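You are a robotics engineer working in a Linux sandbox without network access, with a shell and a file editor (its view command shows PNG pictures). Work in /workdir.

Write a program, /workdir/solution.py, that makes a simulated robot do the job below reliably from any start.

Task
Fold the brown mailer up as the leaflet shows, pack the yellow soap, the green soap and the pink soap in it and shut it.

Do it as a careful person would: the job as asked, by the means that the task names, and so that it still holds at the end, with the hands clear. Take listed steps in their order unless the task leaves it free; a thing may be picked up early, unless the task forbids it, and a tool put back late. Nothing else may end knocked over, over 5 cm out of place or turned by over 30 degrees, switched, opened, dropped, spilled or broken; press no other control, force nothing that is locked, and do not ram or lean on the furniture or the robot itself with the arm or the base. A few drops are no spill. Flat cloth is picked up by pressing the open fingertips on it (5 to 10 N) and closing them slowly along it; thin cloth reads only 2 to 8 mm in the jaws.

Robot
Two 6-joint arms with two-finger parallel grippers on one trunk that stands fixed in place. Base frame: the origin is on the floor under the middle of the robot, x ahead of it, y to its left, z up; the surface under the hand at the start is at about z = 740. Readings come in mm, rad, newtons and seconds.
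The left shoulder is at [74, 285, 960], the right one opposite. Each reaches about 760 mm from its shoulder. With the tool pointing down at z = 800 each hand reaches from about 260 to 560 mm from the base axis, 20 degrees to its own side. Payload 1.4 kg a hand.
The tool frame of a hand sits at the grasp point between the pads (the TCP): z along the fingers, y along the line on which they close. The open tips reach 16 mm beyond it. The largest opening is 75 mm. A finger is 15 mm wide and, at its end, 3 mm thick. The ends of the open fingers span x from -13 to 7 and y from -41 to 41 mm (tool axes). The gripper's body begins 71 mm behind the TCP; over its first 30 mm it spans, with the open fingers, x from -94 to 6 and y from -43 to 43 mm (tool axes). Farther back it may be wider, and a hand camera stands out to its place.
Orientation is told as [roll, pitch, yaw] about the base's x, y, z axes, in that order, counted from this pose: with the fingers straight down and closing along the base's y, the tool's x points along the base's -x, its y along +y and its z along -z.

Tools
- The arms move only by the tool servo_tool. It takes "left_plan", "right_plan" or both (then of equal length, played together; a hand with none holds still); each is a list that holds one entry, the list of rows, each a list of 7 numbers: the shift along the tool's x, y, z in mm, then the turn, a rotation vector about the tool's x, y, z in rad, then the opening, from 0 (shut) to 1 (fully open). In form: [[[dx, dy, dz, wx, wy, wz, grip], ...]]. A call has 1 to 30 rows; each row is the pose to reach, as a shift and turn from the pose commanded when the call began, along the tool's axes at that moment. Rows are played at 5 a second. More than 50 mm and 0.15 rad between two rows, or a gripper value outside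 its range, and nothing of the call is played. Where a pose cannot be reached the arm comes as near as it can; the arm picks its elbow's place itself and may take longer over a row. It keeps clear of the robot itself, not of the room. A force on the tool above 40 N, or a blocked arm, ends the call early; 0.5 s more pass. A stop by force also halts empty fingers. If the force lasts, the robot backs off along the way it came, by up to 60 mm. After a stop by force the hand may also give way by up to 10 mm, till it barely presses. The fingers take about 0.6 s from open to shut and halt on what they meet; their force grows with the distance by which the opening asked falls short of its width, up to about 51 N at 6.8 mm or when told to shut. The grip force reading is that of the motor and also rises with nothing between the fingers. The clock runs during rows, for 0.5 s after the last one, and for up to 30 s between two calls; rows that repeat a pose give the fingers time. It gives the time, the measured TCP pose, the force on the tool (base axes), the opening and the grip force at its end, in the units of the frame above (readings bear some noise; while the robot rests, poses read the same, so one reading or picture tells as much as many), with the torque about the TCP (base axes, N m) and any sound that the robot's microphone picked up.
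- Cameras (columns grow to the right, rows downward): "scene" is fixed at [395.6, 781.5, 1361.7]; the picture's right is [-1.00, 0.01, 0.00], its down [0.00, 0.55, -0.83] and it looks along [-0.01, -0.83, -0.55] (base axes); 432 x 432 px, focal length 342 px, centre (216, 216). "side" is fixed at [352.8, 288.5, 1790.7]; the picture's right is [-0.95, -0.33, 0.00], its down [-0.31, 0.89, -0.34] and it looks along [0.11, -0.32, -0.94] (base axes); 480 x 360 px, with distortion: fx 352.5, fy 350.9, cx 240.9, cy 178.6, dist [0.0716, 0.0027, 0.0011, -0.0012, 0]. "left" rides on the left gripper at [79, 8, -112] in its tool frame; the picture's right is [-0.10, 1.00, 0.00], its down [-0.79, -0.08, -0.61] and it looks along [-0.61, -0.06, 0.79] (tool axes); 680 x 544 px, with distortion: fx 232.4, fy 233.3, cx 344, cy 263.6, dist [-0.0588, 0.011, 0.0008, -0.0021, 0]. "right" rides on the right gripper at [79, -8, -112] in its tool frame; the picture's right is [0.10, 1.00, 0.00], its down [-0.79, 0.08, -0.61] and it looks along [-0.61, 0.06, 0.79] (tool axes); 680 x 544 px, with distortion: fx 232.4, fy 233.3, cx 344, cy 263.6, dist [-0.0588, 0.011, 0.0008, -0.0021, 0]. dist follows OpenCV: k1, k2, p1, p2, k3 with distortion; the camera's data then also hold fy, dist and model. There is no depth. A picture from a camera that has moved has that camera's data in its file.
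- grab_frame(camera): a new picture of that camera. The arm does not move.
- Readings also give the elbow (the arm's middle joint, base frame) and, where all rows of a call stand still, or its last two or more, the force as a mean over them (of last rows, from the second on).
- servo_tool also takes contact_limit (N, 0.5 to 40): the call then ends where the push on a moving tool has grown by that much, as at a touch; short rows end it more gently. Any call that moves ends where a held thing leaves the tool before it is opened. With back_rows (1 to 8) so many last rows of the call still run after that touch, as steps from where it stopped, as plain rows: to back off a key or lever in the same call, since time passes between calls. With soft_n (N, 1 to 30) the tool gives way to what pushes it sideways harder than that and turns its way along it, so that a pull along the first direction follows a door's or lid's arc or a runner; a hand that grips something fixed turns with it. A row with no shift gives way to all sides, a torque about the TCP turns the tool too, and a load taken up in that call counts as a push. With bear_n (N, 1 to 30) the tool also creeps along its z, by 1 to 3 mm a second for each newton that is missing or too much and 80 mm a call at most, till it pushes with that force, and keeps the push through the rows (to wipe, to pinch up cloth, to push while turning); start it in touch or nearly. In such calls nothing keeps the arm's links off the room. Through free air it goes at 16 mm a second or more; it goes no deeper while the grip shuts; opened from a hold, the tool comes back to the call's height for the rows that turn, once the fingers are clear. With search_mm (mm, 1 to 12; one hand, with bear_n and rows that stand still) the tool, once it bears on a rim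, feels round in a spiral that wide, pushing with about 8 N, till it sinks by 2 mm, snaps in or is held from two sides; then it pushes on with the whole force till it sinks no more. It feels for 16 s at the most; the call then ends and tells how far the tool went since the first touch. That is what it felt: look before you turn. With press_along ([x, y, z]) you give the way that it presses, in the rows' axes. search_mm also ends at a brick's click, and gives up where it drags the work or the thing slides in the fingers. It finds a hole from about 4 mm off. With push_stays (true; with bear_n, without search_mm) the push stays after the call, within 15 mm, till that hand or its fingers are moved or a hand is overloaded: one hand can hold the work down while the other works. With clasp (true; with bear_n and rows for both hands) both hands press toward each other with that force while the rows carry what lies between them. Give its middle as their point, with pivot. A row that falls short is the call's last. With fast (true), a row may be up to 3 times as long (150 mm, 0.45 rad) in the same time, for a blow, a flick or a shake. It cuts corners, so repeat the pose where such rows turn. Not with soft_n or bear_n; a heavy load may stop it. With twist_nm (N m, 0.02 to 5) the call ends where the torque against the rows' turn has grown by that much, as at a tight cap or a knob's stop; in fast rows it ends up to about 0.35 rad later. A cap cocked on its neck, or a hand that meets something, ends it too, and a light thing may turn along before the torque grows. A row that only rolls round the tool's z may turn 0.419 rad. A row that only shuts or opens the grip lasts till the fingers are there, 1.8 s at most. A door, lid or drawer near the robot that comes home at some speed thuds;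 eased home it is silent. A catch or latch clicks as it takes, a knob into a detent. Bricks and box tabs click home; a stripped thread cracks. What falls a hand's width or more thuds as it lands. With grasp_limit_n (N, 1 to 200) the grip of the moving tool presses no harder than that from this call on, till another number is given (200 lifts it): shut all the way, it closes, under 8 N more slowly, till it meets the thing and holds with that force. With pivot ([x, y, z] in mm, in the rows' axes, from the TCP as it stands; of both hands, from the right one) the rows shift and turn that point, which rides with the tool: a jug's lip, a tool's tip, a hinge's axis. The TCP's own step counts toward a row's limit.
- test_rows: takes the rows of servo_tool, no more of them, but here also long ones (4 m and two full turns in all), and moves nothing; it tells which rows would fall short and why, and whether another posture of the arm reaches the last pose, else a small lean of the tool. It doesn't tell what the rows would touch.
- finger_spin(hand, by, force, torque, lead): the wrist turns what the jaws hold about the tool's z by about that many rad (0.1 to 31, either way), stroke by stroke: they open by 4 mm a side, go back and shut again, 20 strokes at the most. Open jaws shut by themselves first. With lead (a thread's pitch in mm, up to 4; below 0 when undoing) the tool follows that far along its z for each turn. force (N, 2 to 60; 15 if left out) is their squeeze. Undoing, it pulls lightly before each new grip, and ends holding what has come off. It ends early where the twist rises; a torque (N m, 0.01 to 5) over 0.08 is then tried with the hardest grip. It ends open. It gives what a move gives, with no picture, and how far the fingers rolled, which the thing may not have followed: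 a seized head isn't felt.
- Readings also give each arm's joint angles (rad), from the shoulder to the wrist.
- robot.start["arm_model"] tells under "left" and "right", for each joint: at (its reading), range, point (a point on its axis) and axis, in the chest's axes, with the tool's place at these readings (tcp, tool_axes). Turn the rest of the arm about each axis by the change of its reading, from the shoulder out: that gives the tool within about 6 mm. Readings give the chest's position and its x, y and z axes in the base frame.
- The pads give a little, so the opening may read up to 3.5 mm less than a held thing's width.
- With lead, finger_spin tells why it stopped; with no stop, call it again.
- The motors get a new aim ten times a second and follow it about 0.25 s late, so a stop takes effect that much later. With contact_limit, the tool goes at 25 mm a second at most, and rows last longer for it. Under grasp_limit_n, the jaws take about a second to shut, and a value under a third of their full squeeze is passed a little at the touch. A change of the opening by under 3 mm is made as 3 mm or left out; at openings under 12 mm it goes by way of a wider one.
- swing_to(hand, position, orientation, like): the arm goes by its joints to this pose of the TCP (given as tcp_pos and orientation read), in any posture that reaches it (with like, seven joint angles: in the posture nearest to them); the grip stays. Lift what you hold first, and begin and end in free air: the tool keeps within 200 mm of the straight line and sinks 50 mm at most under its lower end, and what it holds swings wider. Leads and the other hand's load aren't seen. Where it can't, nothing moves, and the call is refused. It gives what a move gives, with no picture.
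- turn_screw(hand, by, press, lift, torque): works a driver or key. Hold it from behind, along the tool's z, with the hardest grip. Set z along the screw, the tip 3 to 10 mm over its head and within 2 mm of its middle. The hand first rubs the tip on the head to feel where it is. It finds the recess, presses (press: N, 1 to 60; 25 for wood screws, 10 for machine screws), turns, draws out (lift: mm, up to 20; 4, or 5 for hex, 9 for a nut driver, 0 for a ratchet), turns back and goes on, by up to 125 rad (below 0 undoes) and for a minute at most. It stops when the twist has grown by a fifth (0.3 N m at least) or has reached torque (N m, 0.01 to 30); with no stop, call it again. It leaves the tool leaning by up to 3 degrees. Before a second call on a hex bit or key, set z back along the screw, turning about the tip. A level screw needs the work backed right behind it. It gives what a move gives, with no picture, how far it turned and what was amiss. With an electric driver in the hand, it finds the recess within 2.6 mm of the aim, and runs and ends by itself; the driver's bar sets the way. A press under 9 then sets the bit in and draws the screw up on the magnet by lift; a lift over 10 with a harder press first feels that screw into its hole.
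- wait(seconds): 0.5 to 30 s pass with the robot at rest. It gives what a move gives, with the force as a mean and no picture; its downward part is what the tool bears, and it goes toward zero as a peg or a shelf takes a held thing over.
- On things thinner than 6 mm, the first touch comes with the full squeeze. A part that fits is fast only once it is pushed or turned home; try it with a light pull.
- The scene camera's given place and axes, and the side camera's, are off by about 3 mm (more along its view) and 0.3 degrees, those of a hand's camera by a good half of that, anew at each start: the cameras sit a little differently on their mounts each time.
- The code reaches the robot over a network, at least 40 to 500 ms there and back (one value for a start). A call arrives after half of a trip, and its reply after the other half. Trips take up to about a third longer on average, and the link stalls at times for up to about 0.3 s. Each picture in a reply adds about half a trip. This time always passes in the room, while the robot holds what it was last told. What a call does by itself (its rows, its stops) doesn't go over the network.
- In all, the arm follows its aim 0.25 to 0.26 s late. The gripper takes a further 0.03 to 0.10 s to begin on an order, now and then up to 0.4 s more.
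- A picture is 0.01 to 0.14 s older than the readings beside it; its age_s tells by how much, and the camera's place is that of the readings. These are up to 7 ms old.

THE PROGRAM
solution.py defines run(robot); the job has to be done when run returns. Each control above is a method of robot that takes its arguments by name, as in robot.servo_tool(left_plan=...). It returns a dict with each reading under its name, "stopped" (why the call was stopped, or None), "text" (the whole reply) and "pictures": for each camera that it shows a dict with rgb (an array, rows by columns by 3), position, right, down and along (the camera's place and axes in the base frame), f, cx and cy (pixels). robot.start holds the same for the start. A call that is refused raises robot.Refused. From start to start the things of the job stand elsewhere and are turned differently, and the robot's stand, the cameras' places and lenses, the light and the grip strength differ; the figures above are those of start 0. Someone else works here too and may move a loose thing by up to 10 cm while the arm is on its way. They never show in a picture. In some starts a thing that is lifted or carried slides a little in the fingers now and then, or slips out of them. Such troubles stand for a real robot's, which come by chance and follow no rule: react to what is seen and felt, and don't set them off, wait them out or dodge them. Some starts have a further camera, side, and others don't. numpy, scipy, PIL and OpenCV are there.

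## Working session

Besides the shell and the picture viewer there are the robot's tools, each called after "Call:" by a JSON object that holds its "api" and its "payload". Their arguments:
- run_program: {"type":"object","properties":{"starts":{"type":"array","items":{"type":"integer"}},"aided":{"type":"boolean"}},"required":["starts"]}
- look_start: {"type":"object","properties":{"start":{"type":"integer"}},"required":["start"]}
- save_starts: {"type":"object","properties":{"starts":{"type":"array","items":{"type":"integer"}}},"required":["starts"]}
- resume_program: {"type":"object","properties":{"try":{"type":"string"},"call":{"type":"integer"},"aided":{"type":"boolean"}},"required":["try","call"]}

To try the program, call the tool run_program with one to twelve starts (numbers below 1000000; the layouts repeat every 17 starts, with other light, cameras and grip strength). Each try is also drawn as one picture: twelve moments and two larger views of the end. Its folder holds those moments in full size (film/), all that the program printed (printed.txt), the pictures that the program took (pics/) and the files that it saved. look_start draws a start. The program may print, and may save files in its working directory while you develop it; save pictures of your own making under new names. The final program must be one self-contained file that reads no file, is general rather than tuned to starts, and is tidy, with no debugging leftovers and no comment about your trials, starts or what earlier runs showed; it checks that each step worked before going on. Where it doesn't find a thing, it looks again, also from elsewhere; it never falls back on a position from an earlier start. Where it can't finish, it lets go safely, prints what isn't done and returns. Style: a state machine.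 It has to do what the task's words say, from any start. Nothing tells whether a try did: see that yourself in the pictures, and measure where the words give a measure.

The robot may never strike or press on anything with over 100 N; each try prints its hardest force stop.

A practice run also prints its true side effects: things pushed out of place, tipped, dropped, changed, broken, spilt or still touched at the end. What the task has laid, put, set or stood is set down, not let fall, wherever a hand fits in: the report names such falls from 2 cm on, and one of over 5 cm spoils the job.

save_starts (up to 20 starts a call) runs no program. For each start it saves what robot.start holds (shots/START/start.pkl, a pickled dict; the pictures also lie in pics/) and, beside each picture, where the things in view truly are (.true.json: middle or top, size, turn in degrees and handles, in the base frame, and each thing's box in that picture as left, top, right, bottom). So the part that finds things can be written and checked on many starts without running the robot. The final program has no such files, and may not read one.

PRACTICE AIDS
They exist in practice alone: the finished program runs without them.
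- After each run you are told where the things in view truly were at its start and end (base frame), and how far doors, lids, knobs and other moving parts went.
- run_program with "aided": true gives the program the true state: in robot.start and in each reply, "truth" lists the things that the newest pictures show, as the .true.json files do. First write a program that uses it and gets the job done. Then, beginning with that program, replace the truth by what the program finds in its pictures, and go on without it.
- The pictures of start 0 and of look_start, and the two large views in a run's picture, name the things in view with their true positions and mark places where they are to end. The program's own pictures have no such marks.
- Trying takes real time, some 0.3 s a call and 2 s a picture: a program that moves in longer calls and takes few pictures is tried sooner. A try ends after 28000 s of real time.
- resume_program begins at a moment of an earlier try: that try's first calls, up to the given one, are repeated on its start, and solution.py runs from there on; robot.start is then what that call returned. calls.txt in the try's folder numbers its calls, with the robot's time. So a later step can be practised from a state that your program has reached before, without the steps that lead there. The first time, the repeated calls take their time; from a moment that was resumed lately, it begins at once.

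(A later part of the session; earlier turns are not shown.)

```bash
cd /workdir; cat dev/ops.py
```

```text
from job import *
c,n=lambda a:np.cos(rad(a)),lambda a:np.sin(rad(a))
def pin(s,sd,x,y,w,tilt=30,lift=True,f=20):
    T=s.pinpose(x,y,tilt)
    s.mv(sd,(s.unpin(sd,22) if lift else [])+[up(T,12)],grip=w); s.look(sd,'near',True,free=True)
    s.mv(sd,[up(T,0),between(up(T,-f/2),s.push(sd,T,vec(0,0,-f)),.5)],step=9); s.look(sd,'pinned')
def drag(s,goal,first=False):
    s.note('drag')
    turn=logr(goal[:3,:3]@s.M[:3,:3].T)[2]
    u=rotv(-EZ*0)@EX
    P=lambda z,f=0: (lambda sd: s.push(sd,tipose([110,20,z],lean(180,8),FWD),vec(0,0,-f)))
    if first:
        s.both(P(110),grip=75); s.looks('first',True,free=True)
    s.both(P(18),grip=0); s.looks('low',free=True)
    s.both(lambda sd:[P(1.5)(sd),P(-1,4)(sd)],step=8)
    M0=s.M.copy(); G={}
    for sd in (1,-1):
        G[HAND[sd]]=[]
        for t in (.25,.5,.75,1):
            s.M=between(M0,goal,t); G[HAND[sd]].append(s.W(HAND[sd],side(sd,P(-1,4)(sd))))
        G[HAND[sd]]+=[s.W(HAND[sd],side(sd,P(z)(sd))) for z in (-1,0.5,2,3.5,5,7,30)]
    s.M=goal if s.dry else M0
    s.both_w(G,step=12,turn=.06); s.looks('dragged',True,free=True)

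def tips(s,y,tip,pts):
    """pts: x, z, tilt, force x, force z"""
    return lambda sd:[s.push(sd,tipose([x,y,z],lean(180,t),FWD,tip),vec(F[0],0,F[1]) if F else np.zeros(3),tip) for x,z,t,*F in pts]

def pry(s,sd,y,x0,L,rise=30):
    tip=pad(30); X=x0+L; k=dict(hands=(sd,))
    s.both(tips(s,y,tip,[(X+7,70,10),(X+7,16,10)]),grip=30,**k); s.look(sd,'pry',tip=tip,free=True)
    s.both(tips(s,y,tip,[(X+6,3,10),(X+6,-1,10,0,-3),(X,-1,10,-5,-3)]+[(x0+np.sqrt(L*L-z*z),z-2,10,-5,0) for z in np.arange(4,rise+1,4)]+[(X+8,rise,10),(X+8,14,20)]),step=7,**k)
    s.look(sd,'pried',tip=tip,free=True)
def ear(s,sd,e,over=163):
    y=e*76; name=('bear' if e>0 else 'fear')+('R' if sd>0 else 'L'); s.note(name); tip=pad(30); k=dict(hands=(sd,))
    pry(s,sd,y,95,48.2,36); s.expect(**{name:20})
    A=lambda a: (95+48*c(a)-9*n(20),48*n(a)-9*c(20),20,-2*n(a)-1,1)
    E=lambda a,l,f: (95+l*c(a)+1.5*n(a),l*n(a)-1.5*c(a),np.interp(a,[90,150],[20,10]),-f*n(a),f*c(a))
    s.both(tips(s,y,tip,[(148,2,20)]+[A(a) for a in np.arange(13,71,8)]),step=10,**k); s.look(sd,'69',tip=tip)
    s.both(tips(s,y,tip,[E(78,37,2),E(88,36,2.5),E(100,36,2.5),E(115,36,3),E(130,36,3),E(145,36,4),E(over,36,4)]),step=12,**k); s.look(sd,'over',tip=tip)
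    s.stay(5); s.both(tips(s,y,tip,[(62,30,10),(75,70,10)]),**k); s.expect(**{name:95}); s.look(sd,'off',tip=tip,free=True)
def pin2(s,sd,x,y,tilt=10,f=16,z=70,F=(0,0)):
    T=tipose([x,y,1.5],lean(180,tilt),FWD)
    s.mv(sd,[up(T,z)],grip=0); s.mv(sd,up(T,12)); s.look(sd,'near',True,free=True)
    s.mv(sd,[up(T,0),s.push(sd,up(T,-1),vec(*F,-f))],step=6); s.look(sd,'pinned')
def away(s,sd,z=70,x=60):
    T=s.real(sd); s.mv(sd,[up(T,10),up(T,z),up(T,z,x)])
def ears(s,e):
    pin2(s,-1,55,e*76); ear(s,1,e,152)
    pin2(s,1,55,e*76); away(s,-1,70,20)
    ear(s,-1,e,152); away(s,1,65,10)
def G(e,a,tilt,l,r,back=0,dz=0,x=95):
    p=apply(hinge((0,e*51.5,0),e*EX,rad(a)),(x,e*(51.5+r),l))
    return up(tipose(p-back*lean(90,tilt),lean(90,tilt),FWD),dz)
def carry(s,poses,Ms,**k):
    M0=s.M; W={'left':[],'right':[]}
    for T,M in zip(poses,Ms):
        s.M=M
        for sd in (1,-1): W[HAND[sd]].append(s.W(HAND[sd],side(sd,T)))
    if not s.dry: s.M=M0
    s.both_w(W,**k)
def backwall(s,xc=405):
    s.note('backwall'); g1=lambda a,**k: G(1,a,a-5,14,22,**k); g2=lambda a,**k: G(1,a,a-50,28,16,**k)
    s.both(g1(0,back=50),grip=36); s.looks('above',free=True)
    s.both(g1(0),step=15); s.both(g1(0),grip=0); s.looks('gripped')
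    s.both([g1(a,dz=-1) for a in np.linspace(5,50,10)],step=10,turn=.09); s.expect(back=50); s.looks('50'); s.pic('scene')
    for sd in (1,-1):
        s.mv(sd,g1(50),grip=24); s.mv(sd,[G(1,50,25,24,18),g2(50)]); s.look(sd,'regrip',free=True); s.mv(sd,g2(50),grip=0)
    goal=pose(rotv(EZ*rad(-90)),(xc,0,741.5))
    carry(s,[g2(50,dz=4),g2(50,dz=4),g2(50)],[s.M,goal,goal],step=15); s.looks('carried')
    s.both([g2(a,dz=-1) for a in np.linspace(55,97,8)],step=10,turn=.09); s.expect(back=95); s.looks('97'); s.pic('scene'); s.stay(4)
    s.both([g2(a) for a in (85,72,58)]); s.expect(back=58); s.both(g2(58),grip=30); s.both(g2(58,back=45)); s.looks('free',free=True); s.pic('scene')
def flap(s,sd,front,along,pts,u=0,w=30,inner=False,pin=None):
    """pts: distance out, z, tilt, force out, force z; for the pad of the outer finger"""
    o,x=(-EY,EX) if front else (EX,-EY)
    tip=vec(1.5+min(u,10)*.4,(w/2 if front else -w/2)*(-1 if inner else 1),17.5); out=[]
    for d,z,t,*F in pts:
        z0=-EZ*c(t)-o*n(t); p=o*d+np.abs(x)*along
        T=tipose(p+z*EZ,z0*c(u)-x*n(u),x,tip)
        aim=o if pin is None else (p-pin)/((p-pin)@o)
        out.append(s.push(sd,T,aim*F[0]+EZ*F[1],tip) if F else T)
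    s.tip=tip
    return out
def pin3(s,sd,T,f=22,z=80):
    s.mv(sd,[up(T,z)],grip=0); s.mv(sd,up(T,12)); s.look(sd,'near',True,free=True)
    s.mv(sd,[up(T,0),s.push(sd,up(T,-1),vec(0,0,-f))],step=6); s.look(sd,'pinned')
def frontwall(s,sd=1):
    s.note('frontwall'); pin=vec(-30,20,0)
    s.mv(sd,tipose([150,-120,100],x=OUT))
    pin3(s,-sd,tipose([32,20,1.5],(-n(24),n(3),-c(24)),(-c(121),-n(121),0)),28)
    X,u=28,0
    go=lambda pts,pin=None,**k: s.mv(sd,flap(s,sd,True,X,pts,u,pin=pin),**k); L=64; x0=51.5
    go([(122,70,10),(122,16,10)],grip=30); s.look(sd,'pry',True,tip=s.tip,free=True)
    say=lambda k: s.dry or log(k,apply(s.here(sd),s.tip),apply(s.real(sd),s.tip),s.M[:3,:3].T@s.force(HAND[sd]))
    go([(120,3,10),(120,-4,10)],step=7,hold=2); say('down')
    go([(108,-3,10),(96,-1,10),(95,1,10)],step=6,hold=1); say('in')
    go([(95,z,10) for z in (2.5,4,6)]); say('lift')
    go([(x0+np.sqrt(L*L-(z-8)**2)-20,z,10) for z in np.arange(9,30,4)],step=11); say('more')
    go([(x0+np.sqrt(L*L-(z-8)**2)-20,z,10) for z in np.arange(33,50,4)],step=11); s.look(sd,'up',tip=s.tip)
    go([(124,52,10),(124,14,20)])
    s.expect(front=15); s.look(sd,'pried',tip=s.tip,free=True)
    if not s.dry and s.ang[IDX['front']]<.1: raise SystemExit
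    X,u=48,20
    A=lambda a: (x0+L*c(a)-9*n(20),L*n(a)-9*c(20),20,-4*n(a)-1,1)
    E=lambda a,l,f: (x0+l*c(a)+1.5*n(a),l*n(a)-1.5*c(a),np.interp(a,[90,150],[20,10]),-f*n(a),f*c(a))
    go([(121,14,20),(120,2,20)]+[A(a) for a in np.arange(10,71,8)],step=10); s.expect(front=70); s.look(sd,'66',tip=s.tip)
    go([E(78,53,4),E(88,52,4.5),E(100,52,5),E(115,52,5.5)],step=12); s.look(sd,'115',tip=s.tip)
    go([E(130,52,6),E(143,52,7),E(152,52,7)],step=12); s.expect(front=152); s.look(sd,'over',tip=s.tip)
    s.stay(5); go([E(135,52,3),E(115,52,2),E(95,52,0),(66,55,20),(70,90,10)],step=20); s.expect(front=91); s.look(sd,'off',tip=s.tip,free=True)
def earpose(a,z=44,l=36):
    d=vec(c(a),n(a),0)
    return tipose(vec(95,-51.5,z)+l*d,(0,0,-1),-d)
def frontear(s,sd,over=152):
    name='fear'+('R' if sd>0 else 'L'); s.note(name)
    s.mv(sd,[up(earpose(20),45)],grip=50); s.look(sd,'above',free=True)
    s.mv(sd,earpose(20),step=15); s.mv(sd,earpose(20),grip=0); s.expect(**{name:20}); s.look(sd,'gripped')
    s.mv(sd,[earpose(a) for a in np.linspace(30,over,13)],turn=.12); s.expect(**{name:over}); s.look(sd,'over'); s.stay(5)
    s.mv(sd,[earpose(a) for a in np.linspace(over,91,6)]); s.expect(**{name:91}); s.mv(sd,earpose(91),grip=24); s.mv(sd,up(earpose(91),45)); s.look(sd,'off',free=True)
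def pinch(s,sd,front,along,d,w,t,f,z=1.5):
    """Inner fingertip at distance d out, opening w, tilt t (+: tips lean inward), pressing f."""
    return flap(s,sd,front,along,[(d,z,t,0,-f)],w=w,inner=True)[0]
def pinchpry(s,sd,front,along,x0,L,to,name,f=25,sq=9,hold=0,t0=4,w0=74,z0=70):
    d=x0+L+3.5-w0; w=L+x0-d
    P=lambda *a,**k: pinch(s,sd,front,along,*a,**k)
    s.mv(sd,[P(d,w0,t0,0,z0),P(d,w0,t0,0,14)],grip=w0,grasp_limit_n=200); s.look(sd,'near',True,tip=s.tip,free=True)
    s.mv(sd,[P(d,w0,t0,0,2),P(d,w0,t0,f,0)],step=7)
    s.mv(sd,P(d+1,w,t0,f,0),grip=0,grasp_limit_n=sq); log('  w',s.width(HAND[sd]))
    s.mv(sd,[P(d+1,w,t0-a,f,0) for a in np.linspace(0,to,6)[1:]],turn=.149); s.expect(**{name:to}); s.look(sd,'turned',tip=s.tip)
    if hold: s.stay(hold)
    s.mv(sd,P(d+1,w,t0-to,f/2,0),grip=75,grasp_limit_n=200); s.expect(**{name:to*.45}); s.mv(sd,[P(d+1,w,t0-to,0,20),P(d,74,0,0,60)]); s.look(sd,'off',tip=s.tip,free=True)
def wallgrip(s,sd,a,X=76,u=15,f=10):
    P=lambda a,back=0: tipose(vec(X,-51.5-(36+back)*c(a),(36+back)*n(a))+back*vec(n(u),0,0),c(u)*vec(0,c(a),-n(a))-n(u)*EX,OUT)
    s.mv(sd,[P(90,75),P(a,42)],grip=40); s.look(sd,'above',True,free=True)
    s.mv(sd,P(a),step=15); s.mv(sd,P(a),grip=0); s.mv(sd,s.push(sd,P(91),vec(0,0,-f))); s.expect(front=91); s.look(sd,'held')
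def letgo(s,sd,w=30,d=50):
    T=s.real(sd); s.mv(sd,T,grip=w); s.mv(sd,T@pose(None,(0,0,-d)))
def pushear(s,sd,over=156):
    name='fear'+('R' if sd>0 else 'L'); s.note(name)
    def P(a,f=0,z=38,l=33):
        d,m=vec(c(a),n(a),0),vec(-n(a),c(a),0)
        corner=vec(-5.5,np.interp(a,[60,110],[14,-5.3]),0)
        return s.push(sd,tipose(vec(95,-51.5,z)+l*d-1.5*m-corner,x=FWD),m*f)
    s.mv(sd,[P(-40,z=95),P(-40,z=72)],grip=0); s.look(sd,'above',True,free=True)
    s.mv(sd,[P(-40)]+[P(a,np.interp(a,[-20,150],[0,5])) for a in np.arange(-20,91,15)],step=14); s.expect(**{name:85}); s.look(sd,'85')
    s.mv(sd,[P(a,np.interp(a,[-20,150],[0,5])) for a in np.linspace(100,over,5)],step=14); s.expect(**{name:over}); s.look(sd,'over'); s.stay(5)
    s.mv(sd,[P(125,2),P(95),P(75),P(75,z=85)],step=20); s.expect(**{name:91}); s.look(sd,'off',free=True)
def holdback(s,sd,a0):
    s.note('holdback'); g=lambda a,**k: G(1,a,a-42,17,36,**k)
    s.mv(sd,[G(1,a0,15,17,36,back=60),G(1,a0,6,17,36,back=36)],grip=34); s.look(sd,'above',True,free=True)
    s.mv(sd,g(a0),step=15); s.mv(sd,g(a0),grip=0); s.look(sd,'gripped')
    s.mv(sd,[g(a,dz=-1) for a in np.linspace(a0+5,94,8)],turn=.1); s.expect(back=91); s.look(sd,'held')
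def rod(p,t,v=28,Y=-8,w=0):
    """Tip of the inner finger at p=(X,z); tips lean inward by t and backward by v."""
    Rm=rotv(EY*rad(t))@rotv(EX*rad(v))
    return tipose([p[0],Y,p[1]],Rm@-EZ,Rm@-EY,vec(1.5,w/2,17))
def chain(h1,h2,h3,l):
    a,b,d=h1,h1+h2,h1+h2+h3
    return vec(98.3+63*c(a)+6.8*c(b)+l*c(d)+2.5*n(d),63*n(a)+6.8*n(b)+l*n(d)-2.5*c(d))
def roll(s,sd):
    k='R' if sd>0 else 'L'; s.note('roll'+k); ex=lambda *h: s.expect(**dict(zip(('outer'+k,'top'+k,'inner'+k),h)))
    if sd>0: setback(s,-sd,82)
    s.mv(sd,[rod((250,90),40,10),rod((250,45),40,10)],grip=0); s.look(sd,'beside',True,free=True)
    hold=s.here(-sd); M=s.M; s.mv(-sd,hinge((98.3,0,-1.5),EY,rad(14))@hold,turn=.08); s.pic(HAND[sd]); s.M=M
    s.mv(sd,[rod((245,22),40,10),rod((205,18),40,10)],step=20); ex(14,5,5)
    s.pic(HAND[sd]); s.M=M; s.mv(-sd,s.push(-sd,hold,vec(0,0,-8)),turn=.08); s.look(-sd,'down'); s.look(sd,'under')
    go=lambda rows,**k: s.both([rod(p,t,v,w=w) for p,t,v,w in rows],grip=[r[3] for r in rows],hands=(sd,),step=14,**k)
    go([(chain(h,h*.2,h*.2,40),t,v,w) for h,t,v,w in ((20,40,15,0),(32,35,22,0),(45,30,28,30),(60,25,28,60))]); ex(60,10,10); s.look(sd,'60',free=True)
    go([(chain(*h,42),25,28,66) for h in ((73,14,16),(82,18,30))],contact_limit=14); ex(80,18,30); s.look(sd,'80')
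    go([(chain(*h,40),t,28,w) for *h,t,w in ((88,22,45,27,64),(90,25,62,27,60))],contact_limit=14); ex(85,25,70); s.look(sd,'flat',free=True)
    if sd>0: setback(s,-sd,91)
    go([((56,53),16,28,52),((58,40),8,28,46)],contact_limit=18); ex(90,35,95); s.look(sd,'half')
    go([((62,26),3,28,40),((70,18),0,28,32)],contact_limit=18); ex(90,50,105); s.look(sd,'down')
    go([((80,14),0,28,22),((87,13),0,28,14)],contact_limit=18); ex(90,70,105); s.look(sd,'nearly')
    s.mv(sd,rod((90,13),0,w=10),grip=0,hold=3); ex(90,90,90); s.look(sd,'squeezed'); s.pic('scene')
def setback(s,sd,a):
    s.mv(sd,hinge((0,51.5,0),EX,rad(a)-s.ang[IDX['back']])@s.here(sd),turn=.06); s.expect(back=a); s.look(sd,'back')
```

```bash
cd /workdir; cat dev/job.py dev/lab.py
```

```text
from lab import *
HAND={1:'right',-1:'left'}
def side(s,T):
    """A pose that was laid out for the right hand, mirrored for the left if s<0."""
    if isinstance(T,list): return [side(s,t) for t in T]
    return T if s>0 else np.diag([-1.,1,1,1])@T@np.diag([1.,-1,1,1])
def up(T,dz,dx=0,dy=0): return pose(None,(dx,dy,dz))@T
FWD=(0,-1,0); OUT=(1,0,0)
def pad(w): return vec(1.5,-w/2,18)       # tip of the outer finger of the right hand, camera to the front
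class Job(Lab):
    def __init__(s,robot):
        super().__init__(robot); s.data=[]; s.dry=type(robot).__name__=='Fake'
        if s.dry: robot.job=s
    def mv(s,sd,T,grip=None,step=45,turn=0.14,**k):
        return s.to(HAND[sd],side(sd,T),grip=None if grip is None else grip/75,step=step,turn=turn,**k)
    def here(s,sd):
        h=HAND[sd]; T=s.cmd[h]; S=s.sag[h]
        return side(sd,inv(s.M)@s.fix[h]@pose(S[:3,:3].T@T[:3,:3],T[:3,3]-S[:3,3]))
    def push(s,sd,T,F,tip=TIP):
        """Laid-out pose -> the pose to ask for so that the tool pushes with F there."""
        m=vec(sd,1,1)
        return side(sd,inv(s.M)@leaning(HAND[sd],s.M@side(sd,T),s.M[:3,:3]@(m*F),vec(1,sd,1)*tip))
    def real(s,sd): return side(sd,inv(s.M)@s.fix[HAND[sd]]@s.tcp(HAND[sd]))
    def expect(s,**k):
        if s.dry:
            for n,v in k.items(): s.ang[IDX[n]]=rad(v)
    def note(s,tag):
        if s.dry: s.robot.tag=tag
        else: log(f"== {tag} t={s.last['time_s']:.0f} call={s.calls-1}")
    def look(s,sd,tag='',big=False,tip=TIP,free=False):
        if s.dry: return
        h=HAND[sd]
        if free: s.settle(h)
        v=s.view(h); before=s.fix[h].copy()
        r=fit([v],s.M,s.ang,np.zeros(6),np.zeros(NH),[[5,5,5,.06,.06,.06] if big else [3,3,3,.025,.025,.025]],(24,16,10,6,4,3) if big else (12,8,5,3))
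        s.fix[h]=v.fix; s.keep(v)
        pickle.dump(dict(h=h,cam=v.cam,hands=s.hands(),before=before,M=s.M,ang=s.ang,truth=s.truth,tag=tag),open(f'd{s.n-1:02d}.pkl','wb'))
        log(f'v{s.n-1:02d}',tag,h[0],apply(s.real(sd),tip),'F',s.M[:3,:3].T@s.force(h),f'w{s.width(h):.0f}',f"hit{r['hit'].sum()/max(1,r['seen'].sum()):.2f}",'d',np.linalg.norm(r['x'][-6:-3]).round(1),*(['sag',s.sag[h][:3,3]] if free else []),s.ts())
    def stay(s,t):
        if not s.dry: s.wait(t)
    # ---- holding
    def pinpose(s,x,y,tilt=30): return tipose([x,y,1.5],lean(180,tilt),OUT,vec(5,0,17))
    def pin(s,sd,x,y,w=60,depth=11,tilt=30,via=[]):
        T=s.pinpose(x,y,tilt)
        s.mv(sd,via+[up(T,14)],grip=w)
        s.mv(sd,up(T,-depth),step=9)
    def unpin(s,sd,dz=16): return [up(s.real(sd),dz)]
    def drag(s,sd,goal):
        """The hand is pinning lightly: slide the blank to goal."""
        h=HAND[sd]; want=goal@inv(s.M)@s.fix[h]@s.tcp(h); want=inv(s.fix[h])@want
        press=s.cmd[h][2,3]-s.tcp(h)[2,3]
        s.go(h,up(want,press),step=20,turn=0.08)
        if s.dry: s.M=goal
    # ---- walls
    def pry(s,sd,y,hinge_x=95,L=48.2,to=54,name=None):
        P=lambda x,z: tipose([x,y,z],lean(180,10),FWD,pad(30))
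        x0=hinge_x+L
        s.mv(sd,P(x0+5,25),grip=30); s.look(sd,'pry',tip=pad(30))
        s.mv(sd,[P(x0+4,4),P(x0+4,-4),P(x0-15,-4)],step=7)
        s.mv(sd,[P(hinge_x+(L-16)*np.cos(rad(a)),(L-3.5)*np.sin(rad(a))-1) for a in np.arange(0,to+1,4.5)],step=8)
        s.look(sd,'pried',tip=pad(30))
        s.mv(sd,up(s.real(sd),8,22))
    def rod(s,e,a,x,r=45,off=0,tilt=56,az=180):
        p=apply(hinge((0,e*51.5,0),e*EX,rad(a)),(x,e*(51.5+r),-off))
        return tipose(p,lean(az,tilt),FWD)
    def overfold(s,sd,e,to=146,via=[]):
        w='back' if e>0 else 'front'; s.note(w+' over')
        R=lambda a,x,r=45,off=6: s.rod(e,a,x,r=r,off=off,az=180 if e>0 else np.interp(a,[50,130],[180,150]))
        s.mv(sd,via+[R(28,170,34)],grip=0); s.look(sd,'rod')
        s.mv(sd,[R(28,110,34),R(33,84,34),R(55,80,36),R(75,78,40)]+[R(a,76) for a in np.linspace(95,to,5)],step=14)
        s.expect(**{w:to}); s.look(sd,w+' over'); s.stay(5)
        s.mv(sd,[R(a,76) for a in np.arange(to,74,-15)]+[R(72,180,off=10)],step=25); s.expect(**{w:88}); s.look(sd,w+' set')
    def start(s):
        s.note('start')
        s.rows({h:s.path(h,tool([300,sg*300,940]),step=45) for h,sg in (('left',1),('right',-1))})
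        s.mv(-1,up(s.pinpose(0,0),90)); s.look(-1,'first',True)
        s.pin(-1,0,0,75,5)
        s.drag(-1,pose(rotv(EZ*rad(-90)),(s.M[0,3]-5,10,741.5))); s.look(-1,'dragged',True)
    def back1(s):
        s.note('back1')
        s.pin(-1,60,70,via=s.unpin(-1)); s.look(-1,'pinned')
        s.mv(1,tipose([150,72,90],x=FWD)); s.look(1,'first',True)
        s.pry(1,72); s.expect(bearR=20)
        s.pin(-1,70,-15,50,via=s.unpin(-1),tilt=35)
    def lift(s,sd,e):
        w='back' if e>0 else 'front'; ear=w[0]+'earR'; s.note(w+' lift')
        R=lambda *a,**k: s.rod(e,*a,r=30 if e>0 else 40,**k)
        s.mv(sd,[up(R(0,165),25)],grip=0); s.look(sd,'rod')
        s.mv(sd,[R(0,155,off=-2),R(0,104,off=-2)],step=12); s.expect(**{ear:35})
        s.mv(sd,[R(a,x,off=o) for a,x,o in ((12,98,0),(25,88,3),(40,80,5),(55,78,7),(70,78,8),(85,78,8))],step=12)
        s.expect(**{w:80,ear:15}); s.look(sd,w+' up'); s.stay(2)
        s.mv(sd,[R(85,170,off=12)]); s.expect(**{w:43}); s.look(sd,w+' set')
    def outward(s):
        s.note('outward')
        if s.M[0,3]<350:
            s.mv(-1,up(s.here(-1),6))
            s.drag(-1,pose(rotv(EZ*rad(-90)),(358,10,741.5))); s.look(-1,'dragged',True)
    def front1(s):
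        s.note('front1')
        s.pin(-1,60,-70,via=s.unpin(-1))
        s.mv(1,[tipose([175,0,50],lean(180,30),FWD)])
        s.pry(1,-72); s.expect(fearR=20)
        s.pin(-1,70,10,50,via=s.unpin(-1),tilt=35)
    def walls2(s):
        s.note('walls2')
        s.pin(-1,200,0,75,via=s.unpin(-1,25),depth=13); s.look(-1,'pin2')
        s.overfold(1,1,via=[s.rod(1,0,195,r=-60,off=-35),s.rod(1,28,195,34)]); s.overfold(1,-1,via=[s.rod(1,40,195),s.rod(-1,28,195,34)])
    # ---- two hands
    def both(s,fn,grip=None,step=45,turn=0.14,hands=(1,-1),hold=0,**k):
        G={}
        for sd in hands:
            T=fn(sd) if callable(fn) else fn
            G[HAND[sd]]=s.W(HAND[sd],side(sd,T if isinstance(T,list) else [T]))
        return s.both_w(G,grip,step,turn,hold,**k)
    def both_w(s,G,grip=None,step=45,turn=0.14,hold=0,**k):
        plans={h:[] for h in G}; A={h:s.cmd[h] for h in G}; g0={h:s.grip[h] for h in G}
        for i in range(len(next(iter(G.values())))):
            n=max(1,*[int(np.ceil(max(gap(A[h],G[h][i])[0]/step,gap(A[h],G[h][i])[1]/turn)-1e-6)) for h in G])
            for h in G:
                if arm_ik(h,G[h][i])[1]<0: log('  unreachable',h,i,G[h][i][:3,3])
                if isinstance(grip,list): gs=np.linspace(g0[h],grip[i]/75,n+1)[1:]; g0[h]=gs[-1]
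                else: gs=[s.grip[h] if grip is None else grip/75]*n
                plans[h]+=[(between(A[h],G[h][i],(j+1)/n),gs[j]) for j in range(n)]; A[h]=G[h][i]
        return s.rows({h:p+[p[-1]]*hold for h,p in plans.items()},**k)
    def looks(s,*a,**k):
        for sd in (1,-1): s.look(sd,*a,**k)
from dbg import *
TIP=vec(1.5,0,18)
def tipose(p,z=(0,0,-1),x=(0,-1,0),tip=TIP):
    T=tool(p,z,x); T[:3,3]-=T[:3,:3]@tip; return T
def lean(az,tilt):
    """tool z that points down, tilted by tilt degrees toward azimuth az (box frame, 0=+X, 90=+Y)"""
    return vec(np.sin(rad(tilt))*np.cos(rad(az)),np.sin(rad(tilt))*np.sin(rad(az)),-np.cos(rad(tilt)))
class Lab(Rig):
    def __init__(s,robot):
        s.ang=np.zeros(NH); s.M=None; s.n=0; s.calls=0; s.rec=[]
        super().__init__(robot); s.fix={h:np.eye(4) for h in SIDES}; s.sag={h:np.eye(4) for h in SIDES}; s.shots=[]; s.mount={h:nominal_mount(h) for h in SIDES}
    def take(s,r):
        super().take(r); s.calls+=1
        for line in r['text'].split('\n'):
            if not line.startswith(('stops so','left_','right_','time_s','chest','taken','left joints allow','right joints allow')) or 'short' in line: log('   >',line)
        if 'truth' in r:
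            T,s.ang=true_state(s.truth,s.ang)
            if T is not None: s.M=T
        return r
    def rows(s,plans,**kw):
        r=super().rows(plans,**kw)
        if 'left_joint angles' in r:
            s.rec.append(dict(cmd=dict(s.cmd),kw=kw,moved=list(plans),**{k:v for k,v in r.items() if k not in ('truth','pictures')})); pickle.dump(s.rec,open('rec.pkl','wb'))
        return r
    def dump(s,name):
        pickle.dump((s.cmd,s.grip,s.fix,s.ang,s.M,s.mount,s.calls,s.sag),open(f'/workdir/dev/st_{name}.pkl','wb')); log('DUMP',name,'call',s.calls-1+getattr(s,'c0',0))
    def load(s,name): s.mleft=s.mright=1; s.cmd,s.grip,s.fix,s.ang,s.M,s.mount,s.calls,s.sag=pickle.load(open(f'/workdir/dev/st_{name}.pkl','rb'))
    def W(s,h,T): return [s.W(h,t) for t in T] if isinstance(T,list) else s.sagged(h,inv(s.fix[h])@s.M@T)
    def sagged(s,h,T): return pose(s.sag[h][:3,:3]@T[:3,:3],T[:3,3]+s.sag[h][:3,3])
    def settle(s,h): T=s.tcp(h); s.sag[h]=pose(s.cmd[h][:3,:3]@T[:3,:3].T,s.cmd[h][:3,3]-T[:3,3])
    def where(s,h,tip=TIP): return apply(inv(s.M)@s.fix[h]@s.tcp(h),tip)
    def hands(s): return {h:(s.tcp(h),s.width(h),s.fix[h]) for h in SIDES}
    def to(s,h,T,**k):
        G=s.W(h,T)
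        for t in (G if isinstance(G,list) else [G]):
            if arm_ik(h,t)[1]<0: log('  unreachable',h,apply(inv(s.M),t[:3,3]),arm_ik(h,t))
        r=s.go(h,G,**k)
        return r
    def view(s,name):
        c=s.snap(name)
        if name in SIDES:
            if s.width(name)>74 and not getattr(s,'m'+name,0):
                m,q=find_mount(name,c,s.width(name)); log('  mount',name,m[:3,3],round(q,2))
                if q>.6: s.mount[name]=m; setattr(s,'m'+name,1)
            c=c.placed(s.tcp(name)@s.mount[name])
        return View(c,s.hands(),name if name in SIDES else None,s.fix.get(name))
    def calib(s,h,big=False):
        v=s.view(h)
        r=fit([v],s.M,s.ang,np.zeros(6),np.zeros(NH),[[5,5,5,.06,.06,.06] if big else [3,3,3,.025,.025,.025]],(24,16,10,6,4,3) if big else (12,8,5,3))
        s.fix[h]=v.fix
        log('  calib',h,r['x'][-6:-3],deg(r['x'][-3:]),'hit',r['hit'].sum().round(),'/',r['seen'].sum())
        s.keep(v); return v
    def keep(s,v):
        imsave(f'v{s.n:02d}.png',overlay(v,s.M,s.ang,1)); s.n+=1
    def pic(s,*names):
        for n in names: s.keep(s.view(n))
    def say(s,tag,*hs):
        log(tag,' '.join(f"{h[0]}:{s.where(h)} F{s.M[:3,:3].T@s.force(h)} w{s.width(h):.1f}" for h in hs),'|',tstr(s.truth))
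    def pin(s,h,p,z=(0,0,-1),x=(0,-1,0),n=8):
        s.to(h,tipose([p[0],p[1],6],z,x),grip=0)
        kw={} 
        r=s.rows({h:[(s.cmd[h],0)]*8},bear_n=n,push_stays=True,press_along=(s.cmd[h][:3,:3].T@vec(0,0,-1)).tolist())
        s.cmd[h]=s.tcp(h)
        return r
    def ts(s): return ' '.join(x for x in tstr(s.truth).split() if not x.endswith('=0') and not x.endswith('=-0'))
    def rep(s,tag,h,tip=TIP):
        s.calib(h); log(tag,h[0],s.where(h,tip),'F',s.M[:3,:3].T@s.force(h),'w',s.width(h),s.ts())
    def park(s,h):
        sg=1 if h=='left' else -1
        s.go(h,tool([300,330*sg,960],x=(-1,0,0)),step=45)
M0=pose(rotv(EZ*rad(-105)),(371,-9,741.5))
def check(L,R,wl=0,wr=30,M=M0):
    A=arm_balls('left',M@L,wl); print('L',deg(arm_ik('left',M@L)[1]),[(round(deg(arm_ik('right',M@r)[1])),round(balls_gap(A,arm_balls('right',M@r,wr))),round(body_gap(arm_balls('right',M@r,wr)))) for r in R])
```

```bash
cd /workdir; cat dev/core.py dev/model.py
```

```text
import copy
import numpy as np, cv2
from scipy.spatial.transform import Rotation as Rot

R_DOWN = np.diag([-1.0, 1.0, -1.0])
EX, EY, EZ = np.eye(3)
rad, deg = np.radians, np.degrees

def vec(*a): return np.array(a, float)
def unit(v): return np.asarray(v, float) / np.linalg.norm(v)
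def rotv(w):
    return cv2.Rodrigues(np.asarray(w, float).reshape(3))[0]
def logr(R): return Rot.from_matrix(R).as_rotvec()
def pose(R=None, p=(0, 0, 0)):
    T = np.eye(4)
    if R is not None: T[:3, :3] = R
    T[:3, 3] = p
    return T
def inv(T): return pose(T[:3, :3].T, -T[:3, :3].T @ T[:3, 3])
def apply(T, P): return np.asarray(P, float) @ T[:3, :3].T + T[:3, 3]
def hinge(point, axis, ang):
    R = rotv(np.asarray(axis, float) * ang)
    return pose(R, np.asarray(point, float) - R @ np.asarray(point, float))
def from_rpy(o): return Rot.from_euler('xyz', o).as_matrix() @ R_DOWN
def to_rpy(R): return Rot.from_matrix(R @ R_DOWN.T).as_euler('xyz')
def between(A, B, t):
    return pose(A[:3, :3] @ rotv(t * logr(A[:3, :3].T @ B[:3, :3])), A[:3, 3] + t * (B[:3, 3] - A[:3, 3]))
def gap(A, B):
    return np.linalg.norm(A[:3, 3] - B[:3, 3]), np.linalg.norm(logr(A[:3, :3].T @ B[:3, :3]))

class Kin:
    USED = [0, 1, 3, 4, 5, 6]
    def __init__(s, m, chest=(0, 0, 960)):
        u = s.USED
        s.at = np.array(m['at'])[u]; s.lo, s.hi = np.array(m['range'])[u].T
        s.pt = np.array(m['point'])[u] + chest
        s.ax = np.array([unit(a) for a in np.array(m['axis'])[u]])
        U, _, V = np.linalg.svd(np.array(m['tool_axes']).T)
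        s.T0 = pose(U @ V, np.array(m['tcp']) + chest)
    def chain(s, q):
        T = np.eye(4); P = []; A = []
        for i in range(6):
            P.append(apply(T, s.pt[i])); A.append(T[:3, :3] @ s.ax[i])
            T = T @ hinge(s.pt[i], s.ax[i], q[i] - s.at[i])
        return T @ s.T0, np.array(P), np.array(A)
    def fk(s, q): return s.chain(q)[0]
    def ik(s, goal, q0, n=40):
        q = np.array(q0, float)
        for _ in range(n):
            T, P, A = s.chain(q)
            e = np.r_[goal[:3, 3] - T[:3, 3], 200 * logr(goal[:3, :3] @ T[:3, :3].T)]
            if np.linalg.norm(e) < 0.2: break
            J = np.vstack([np.cross(A, T[:3, 3] - P).T, 200 * A.T])
            d = np.linalg.solve(J.T @ J + 100 * np.eye(6), J.T @ e)
            q = np.clip(q + d * min(1, 0.4 / np.abs(d).max()), s.lo, s.hi)
        return q, np.linalg.norm(e)

def arm_ik(side, T):
    """Joint angles for a tool pose, and the least margin (rad) to a joint limit; None if out of reach."""
    sg = 1.0 if side == 'left' else -1.0
    x, z = T[:3, 0], T[:3, 2]
    w = T[:3, 3] - 44.0 * x - 166.3 * z - vec(60, 300 * sg, 960)
    az = np.arctan2(w[1], w[0])
    er, et = vec(np.cos(az), np.sin(az), 0), vec(-np.sin(az), np.cos(az), 0)
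    d = unit(vec(z @ er, z[2]))
    r, h = np.hypot(w[0], w[1]) - 20 - 74 * d[0], w[2] - 74 * d[1]
    L1, L2, off = 264.0, np.hypot(245, 60), np.arctan2(60, 245)
    D = np.hypot(r, h)
    if D > L1 + L2 - 1 or D < 60: return None, -1.0
    up = np.arctan2(h, r) + np.arccos((L1**2 + D**2 - L2**2) / (2 * L1 * D))
    inner = np.arccos((L1**2 + L2**2 - D**2) / (2 * L1 * L2))
    q2, q3 = np.pi / 2 - up, np.pi - inner + off
    q4 = (np.pi / 2 - q2 - q3) - np.arctan2(d[1], d[0])
    q4 = (q4 + np.pi) % (2 * np.pi) - np.pi
    lean = np.arcsin(np.clip(z @ et, -1, 1))
    a5 = -d[1] * er + d[0] * EZ
    roll = np.arctan2(np.cross(-a5, x) @ z, -a5 @ x)
    q = vec(-sg * az, q2, q3, q4, np.pi / 2 + sg * lean, -sg * roll)
    lo, hi = vec(-2.58, -1.53, 0.035, -1.535, 0.035, -2.059), vec(3.02, 2.06, 3.05, 1.535, 3.106, 2.059)
    return q, float(min((q - lo).min(), (hi - q).min(), q3 - off))

SIDES = ('left', 'right')

def arm_points(side, T):
    """Shoulder, elbow, knee and wrist, and the six joint axes; None if the pose is out of reach."""
    q, _ = arm_ik(side, T)
    if q is None: return None
    sg = 1.0 if side == 'left' else -1.0
    er = vec(np.cos(q[0]), -sg * np.sin(q[0]), 0)
    shoulder = vec(60, 300 * sg, 960) + 20 * er
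    elbow = shoulder + 264 * (np.sin(q[1]) * er + np.cos(q[1]) * EZ)
    a = np.pi / 2 - q[1] - q[2] - q[3]
    wrist = apply(T, (-44, 0, -166.3)); knee = wrist - 74 * (np.cos(a) * er + np.sin(a) * EZ)
    et = np.cross(EZ, er)
    return np.array([shoulder - 20 * er, shoulder, elbow, knee, wrist, wrist]), np.array([EZ, et, et, et, np.cos(a) * EZ - np.sin(a) * er, T[:3, 2]])

STIFF = vec(330, 600, 400, 25, 13, 14) * 1000   # N mm a rad, of the six joints

def leaning(side, T, force, point):
    """The pose to command so that the tool stays at T while it pushes with that force at that point of itself."""
    joints = arm_points(side, T)
    if joints is None: return T
    P, A = joints
    turn = np.cross(A, apply(T, point) - P) @ force / STIFF
    for p, a, t in zip(P[::-1], A[::-1], turn[::-1]): T = hinge(p, a, t) @ T
    return T

def arm_balls(side, T, width=75.0):
    """The arm as balls (x, y, z, radius), or None if the pose is out of reach."""
    joints = arm_points(side, T)
    if joints is None: return None
    sg = 1.0 if side == 'left' else -1.0
    (_, _, elbow, knee, wrist, _), out = joints[0], joints[1][4]
    w = width / 2
    hand = [(-44, 0, -115, 35), (88, 8 * sg, -118, 21), (35, 0, -120, 12)]
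    for s in (-1, 1):
        hand += [(0, s * w, 6, 12), (-10, s * (w + 4), -16, 18), (-22, s * (w + 10), -42, 24), (-72, s * (w + 8), -62, 20),
                 (-72, s * 22, -78, 28), (-14, s * 22, -78, 28)]
    hand = np.array(hand, float); hand[:, :3] = apply(T, hand[:, :3])
    arm = [(*wrist, 37), (*(wrist + 66 * out), 37), (*(wrist + 33 * out), 37), (*knee, 53)]
    arm += [(*(knee + t * (elbow - knee)), 40) for t in (0.25, 0.5, 0.75)]
    return np.vstack([hand, arm])

def body_gap(A):
    """How far the balls keep from the plate that carries the arms."""
    if A is None: return -999.0
    d = np.maximum(np.abs(A[:, :3] - (0, 0, 866)) - (146, 420, 26), 0)
    return float((np.linalg.norm(d, axis=1) - A[:, 3]).min())

def balls_gap(A, B):
    if A is None or B is None: return -999.0
    return float((np.linalg.norm(A[:, None, :3] - B[None, :, :3], axis=2) - A[:, None, 3] - B[None, :, 3]).min())

class Cam:
    def __init__(s, d):
        s.rgb = d.get('rgb'); s.p = np.array(d['position'], float)
        U, _, V = np.linalg.svd(np.array([d['right'], d['down'], d['along']], float).T)
        s.R = U @ V
        s.f = vec(d['f'], d.get('fy', d['f'])); s.c = vec(d['cx'], d['cy'])
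        s.dist = np.array(d.get('dist', [0] * 5), float)
    def placed(s, T):
        c = copy.copy(s); c.R, c.p = T[:3, :3].copy(), T[:3, 3].copy()
        return c
    def project(s, P):
        Q = (np.asarray(P, float) - s.p) @ s.R
        z = np.maximum(Q[..., 2], 1e-3)
        x, y = Q[..., 0] / z, Q[..., 1] / z
        k1, k2, p1, p2, k3 = s.dist
        r2 = np.minimum(x * x + y * y, 9)
        k = 1 + r2 * (k1 + r2 * (k2 + r2 * k3))
        return np.stack([x * k + 2 * p1 * x * y + p2 * (r2 + 2 * x * x), y * k + p1 * (r2 + 2 * y * y) + 2 * p2 * x * y], -1) * s.f + s.c
    def rays(s, uv):
        K = np.array([[s.f[0], 0, s.c[0]], [0, s.f[1], s.c[1]], [0, 0, 1]])
        n = cv2.undistortPointsIter(np.asarray(uv, float).reshape(-1, 1, 2), K, s.dist, None, None, (3, 20, 1e-6)).reshape(-1, 2)
        return np.c_[n, np.ones(len(n))] @ s.R.T
    def on_plane(s, uv, z):
        d = s.rays(uv)
        return s.p + d * ((z - s.p[2]) / d[:, 2:])

class Rig:
    def __init__(s, robot):
        s.robot = robot; s.take(robot.start)
        s.cmd = {h: s.tcp(h) for h in SIDES}
        s.grip = {h: min(1.0, s.last[h + '_gripper_width'] / 74.9) for h in SIDES}
    def take(s, r):
        if 'left_tcp_pos' in r: s.last = r
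        if 'truth' in r: s.truth = {t['name'].replace('brown mailer ', ''): t for t in r['truth']}
        return r
    def tcp(s, h): return pose(from_rpy(s.last[h + '_orientation']), s.last[h + '_tcp_pos'])
    def force(s, h): return np.array(s.last.get(h + '_mean force', s.last[h + '_wrist_force']))
    def width(s, h): return s.last[h + '_gripper_width']
    def wait(s, t=0.5): return s.take(s.robot.wait(seconds=t))
    def snap(s, name): return Cam(s.take(s.robot.grab_frame(camera=name))['pictures'][name])
    def swing(s, h, T):
        q, _ = arm_ik(h, T)
        r = s.take(s.robot.swing_to(hand=h, position=T[:3, 3].tolist(), orientation=to_rpy(T[:3, :3]).tolist(), like=np.insert(q, 2, 0).tolist()))
        s.cmd[h] = T.copy()
        return r
    def rows(s, plans, **kw):
        n = max(len(p) for p in plans.values())
        for k in range(0, n, 30):
            args = {}
            for h, p in plans.items():
                p = (p + [p[-1]] * n)[k:min(n, k + 30)]
                B = inv(s.cmd[h])
                args[h + '_plan'] = [[[*map(float, (B @ T)[:3, 3]), *map(float, logr((B @ T)[:3, :3])), float(g)] for T, g in p]]
            r = s.take(s.robot.servo_tool(**args, **kw))
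            for h, p in plans.items():
                s.cmd[h], s.grip[h] = p[min(len(p), k + 30) - 1]
                if r['stopped'] or h + ' hand out of reach' in r['text']: s.cmd[h] = s.tcp(h)
            if r['stopped'] or 'hand out of reach' in r['text']: break
        return r
    def path(s, h, goals, grip=None, step=30.0, turn=0.13, hold=0):
        g = s.grip[h] if grip is None else grip
        out = []; A = s.cmd[h]
        for B in (goals if isinstance(goals, list) else [goals]):
            d, a = gap(A, B)
            n = max(1, int(np.ceil(max(d / step, a / turn) - 1e-6)))
            out += [(between(A, B, (i + 1) / n), g) for i in range(n)]
            A = B
        return out + [out[-1]] * hold
    def go(s, h, goals, grip=None, step=30.0, turn=0.13, hold=0, **kw):
        return s.rows({h: s.path(h, goals, grip, step, turn, hold)}, **kw)
    def jaws(s, h, g, **kw): return s.rows({h: [(s.cmd[h], g)]}, **kw)

def tool(p, z=(0, 0, -1), x=(-1, 0, 0)):
    z = unit(z); x = np.asarray(x, float); x = unit(x - (x @ z) * z)
    return pose(np.c_[x, np.cross(z, x), z], p)
from core import *
from scipy.spatial import ConvexHull

HALF = 1.5          # half the card's thickness

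def _mirror(pts): return pts + [(-x, y) for x, y in reversed(pts)]
def _panels():
    tuck = [(83, 214.1), (83, 251), (81.3, 259.4), (76.6, 266.6), (69.4, 271.3), (61, 273)]
    P = {'base': (None, None, None, [(98.3, -51.5), (98.3, 51.5), (-98.3, 51.5), (-98.3, -51.5)]),
         'front': ('base', (0, -51.5), (-1, 0), _mirror([(95, -51.5), (95, -115.5), (12, -115.5), (10, -109), (5, -104.8)])),
         'back': ('base', (0, 51.5), (1, 0), _mirror([(95, 51.5), (95, 114.8)])),
         'lid': ('back', (0, 114.8), (1, 0), _mirror([(86.5, 114.8), (86.5, 214.1)])),
         'tuck': ('lid', (0, 214.1), (1, 0), _mirror(tuck))}
    ear = [(95, 55.5), (139, 55.5), (143.2, 60), (143.2, 97), (117.5, 111.5), (95, 112.8)]
    wing = [(86.5, 117.7), (95, 118.7), (103, 121.3), (112, 126.5), (122, 135), (132, 147), (141, 160), (141, 189.5), (86.5, 209)]
    for s, k in ((-1, 'L'), (1, 'R')):
        side = lambda pts, f=1: [(s * x, f * y) for x, y in pts]
        both = lambda pts: side(pts) + side(pts[::-1], -1)
        ax = (0, -s)
        P['fear' + k] = ('front', (s * 95, 0), ax, side(ear, -1))
        P['bear' + k] = ('back', (s * 95, 0), ax, side(ear))
        P['wing' + k] = ('lid', (s * 86.5, 0), ax, side(wing))
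        P['outer' + k] = ('base', (s * 98.3, 0), ax, both([(98.3, 53.4), (161.3, 53.4)]))
        P['top' + k] = ('outer' + k, (s * 161.3, 0), ax, both([(161.3, 49.4), (168.1, 49.2)]))
        P['inner' + k] = ('top' + k, (s * 168.1, 0), ax, both([(168.1, 49.2), (230.5, 46.6)]))
    return P

PANELS = _panels()
NAMES = list(PANELS)
IDX = {n: i for i, n in enumerate(NAMES)}
PARENT = [IDX.get(PANELS[n][0], -1) for n in NAMES]
PIVOT = np.array([(*(PANELS[n][1] or (0, 0)), 0) for n in NAMES], float)
AXIS = np.array([(*(PANELS[n][2] or (0, 0)), 0) for n in NAMES], float)
POLY = [np.array([(x, y, 0) for x, y in PANELS[n][3]], float) for n in NAMES]
MOVES = np.eye(len(NAMES), dtype=bool)      # MOVES[i, j]: hinge j moves panel i
for _i, _p in enumerate(PARENT):
    if _p >= 0: MOVES[_i] |= MOVES[_p]
ATLAS = np.full((840, 1000), 255, np.uint8)  # panel number at each half millimetre of the flat blank
for _i, _p in enumerate(POLY):
    cv2.fillPoly(ATLAS, [np.round((_p[:, :2] + (250, 130)) * 32).astype(np.int32)], _i, shift=4)

def panel_at(P):
    u = np.clip(np.round((P[..., 0] + 250) * 2), 0, 999).astype(int)
    v = np.clip(np.round((P[..., 1] + 130) * 2), 0, 839).astype(int)
    return ATLAS[v, u]

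def _samples(step=4.0):
    """Points on the panels' rims: place, outward normal, panel, and the hinge it lies on (0 for a cut edge)."""
    out = []
    for i, poly in enumerate(POLY):
        for a, b in zip(poly, np.roll(poly, -1, 0)):
            n = max(1, int(round(np.linalg.norm(b - a) / step)))
            o = np.cross(unit(b - a), EZ)
            if panel_at((a + b) / 2 - o) != i: o = -o
            for t in (np.arange(n) + 0.5) / n:
                p = a + t * (b - a); j = int(panel_at(p + 1.2 * o))
                if j == 255 or (PARENT[j] != i and PARENT[i] != j): out.append((*p, *o, i, 0))
                elif PARENT[j] == i: out.append((*p, *o, i, j))
    for s in (-1, 1):
        for y in (-7, -2.4, 2.4, 7):
            out += [(s * 89.2, y, 0, s, 0, 0, 0, 0), (s * 94.2, y, 0, -s, 0, 0, 0, 0)]
        out += [(s * 91.7, 11, 0, 0, -1, 0, 0, 0), (s * 91.7, -11, 0, 0, 1, 0, 0, 0)]
    out = np.array(out)
    return out[:, :3], out[:, 3:6], out[:, 6].astype(int), out[:, 7].astype(int)
RIM_P, RIM_OUT, RIM_PANEL, RIM_HINGE = _samples()

def frames(T, ang):
    F = [T]
    for i in range(1, len(NAMES)):
        F.append(F[PARENT[i]] @ hinge(PIVOT[i], AXIS[i], ang[i]))
    return np.array(F)

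def cast(F, eye, P):
    """For rays from eye through P: the nearest panel met (-1: none) and where (1 = at P)."""
    R, t = F[:, :3, :3], F[:, :3, 3]
    e = np.einsum('kji,kj->ki', R, eye - t)
    d = np.einsum('kji,nj->kni', R, P - eye)
    s = -e[:, None, 2] / np.where(np.abs(d[..., 2]) < 1e-9, 1e-9, d[..., 2])
    hit = (panel_at(e[:, None] + s[..., None] * d) == np.arange(len(F))[:, None]) & (s > 0)
    return np.where(hit, s, np.inf)

def hand_parts(width):
    """Convex pieces of a gripper, as corner points in its tool frame."""
    box = lambda x, y, z: np.array([(a, b, c) for a in x for b in y for c in z], float)
    ring = lambda r, z: np.array([(-44 + r * np.cos(a), r * np.sin(a), c) for a in np.arange(12) * np.pi / 6 for c in z])
    parts = []
    for s in (-1, 1):
        w = s * width / 2
        neck = box((-25.5, 6.8), (w, w + 7.2 * s), [-12])
        parts.append(np.vstack([box((-3.5, 6.5), (w, w + 2.2 * s), [16.5]), box((-13, 6.6), (w, w + 4 * s), [6]), neck]))
        parts.append(np.vstack([neck, box((-55, 7), (w, w + 22 * s), [-47]), box((-62, 7), (w, w + 24 * s), [-60])]))
        parts.append(np.vstack([box((-55, -50), (w, w + 20 * s), [-46]), box((-94, -50), (w, w + 22 * s), (-58, -72))]))
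        parts.append(box((-94, 7), (w - 30 * s, w + 25 * s), (-59, -73)))
    parts += [box((-94, 7), (-44, 44), (-72, -92)), ring(31, (-92, -215)), box((-20, 90), (-14, 14), (-124, -100))]
    return parts
```

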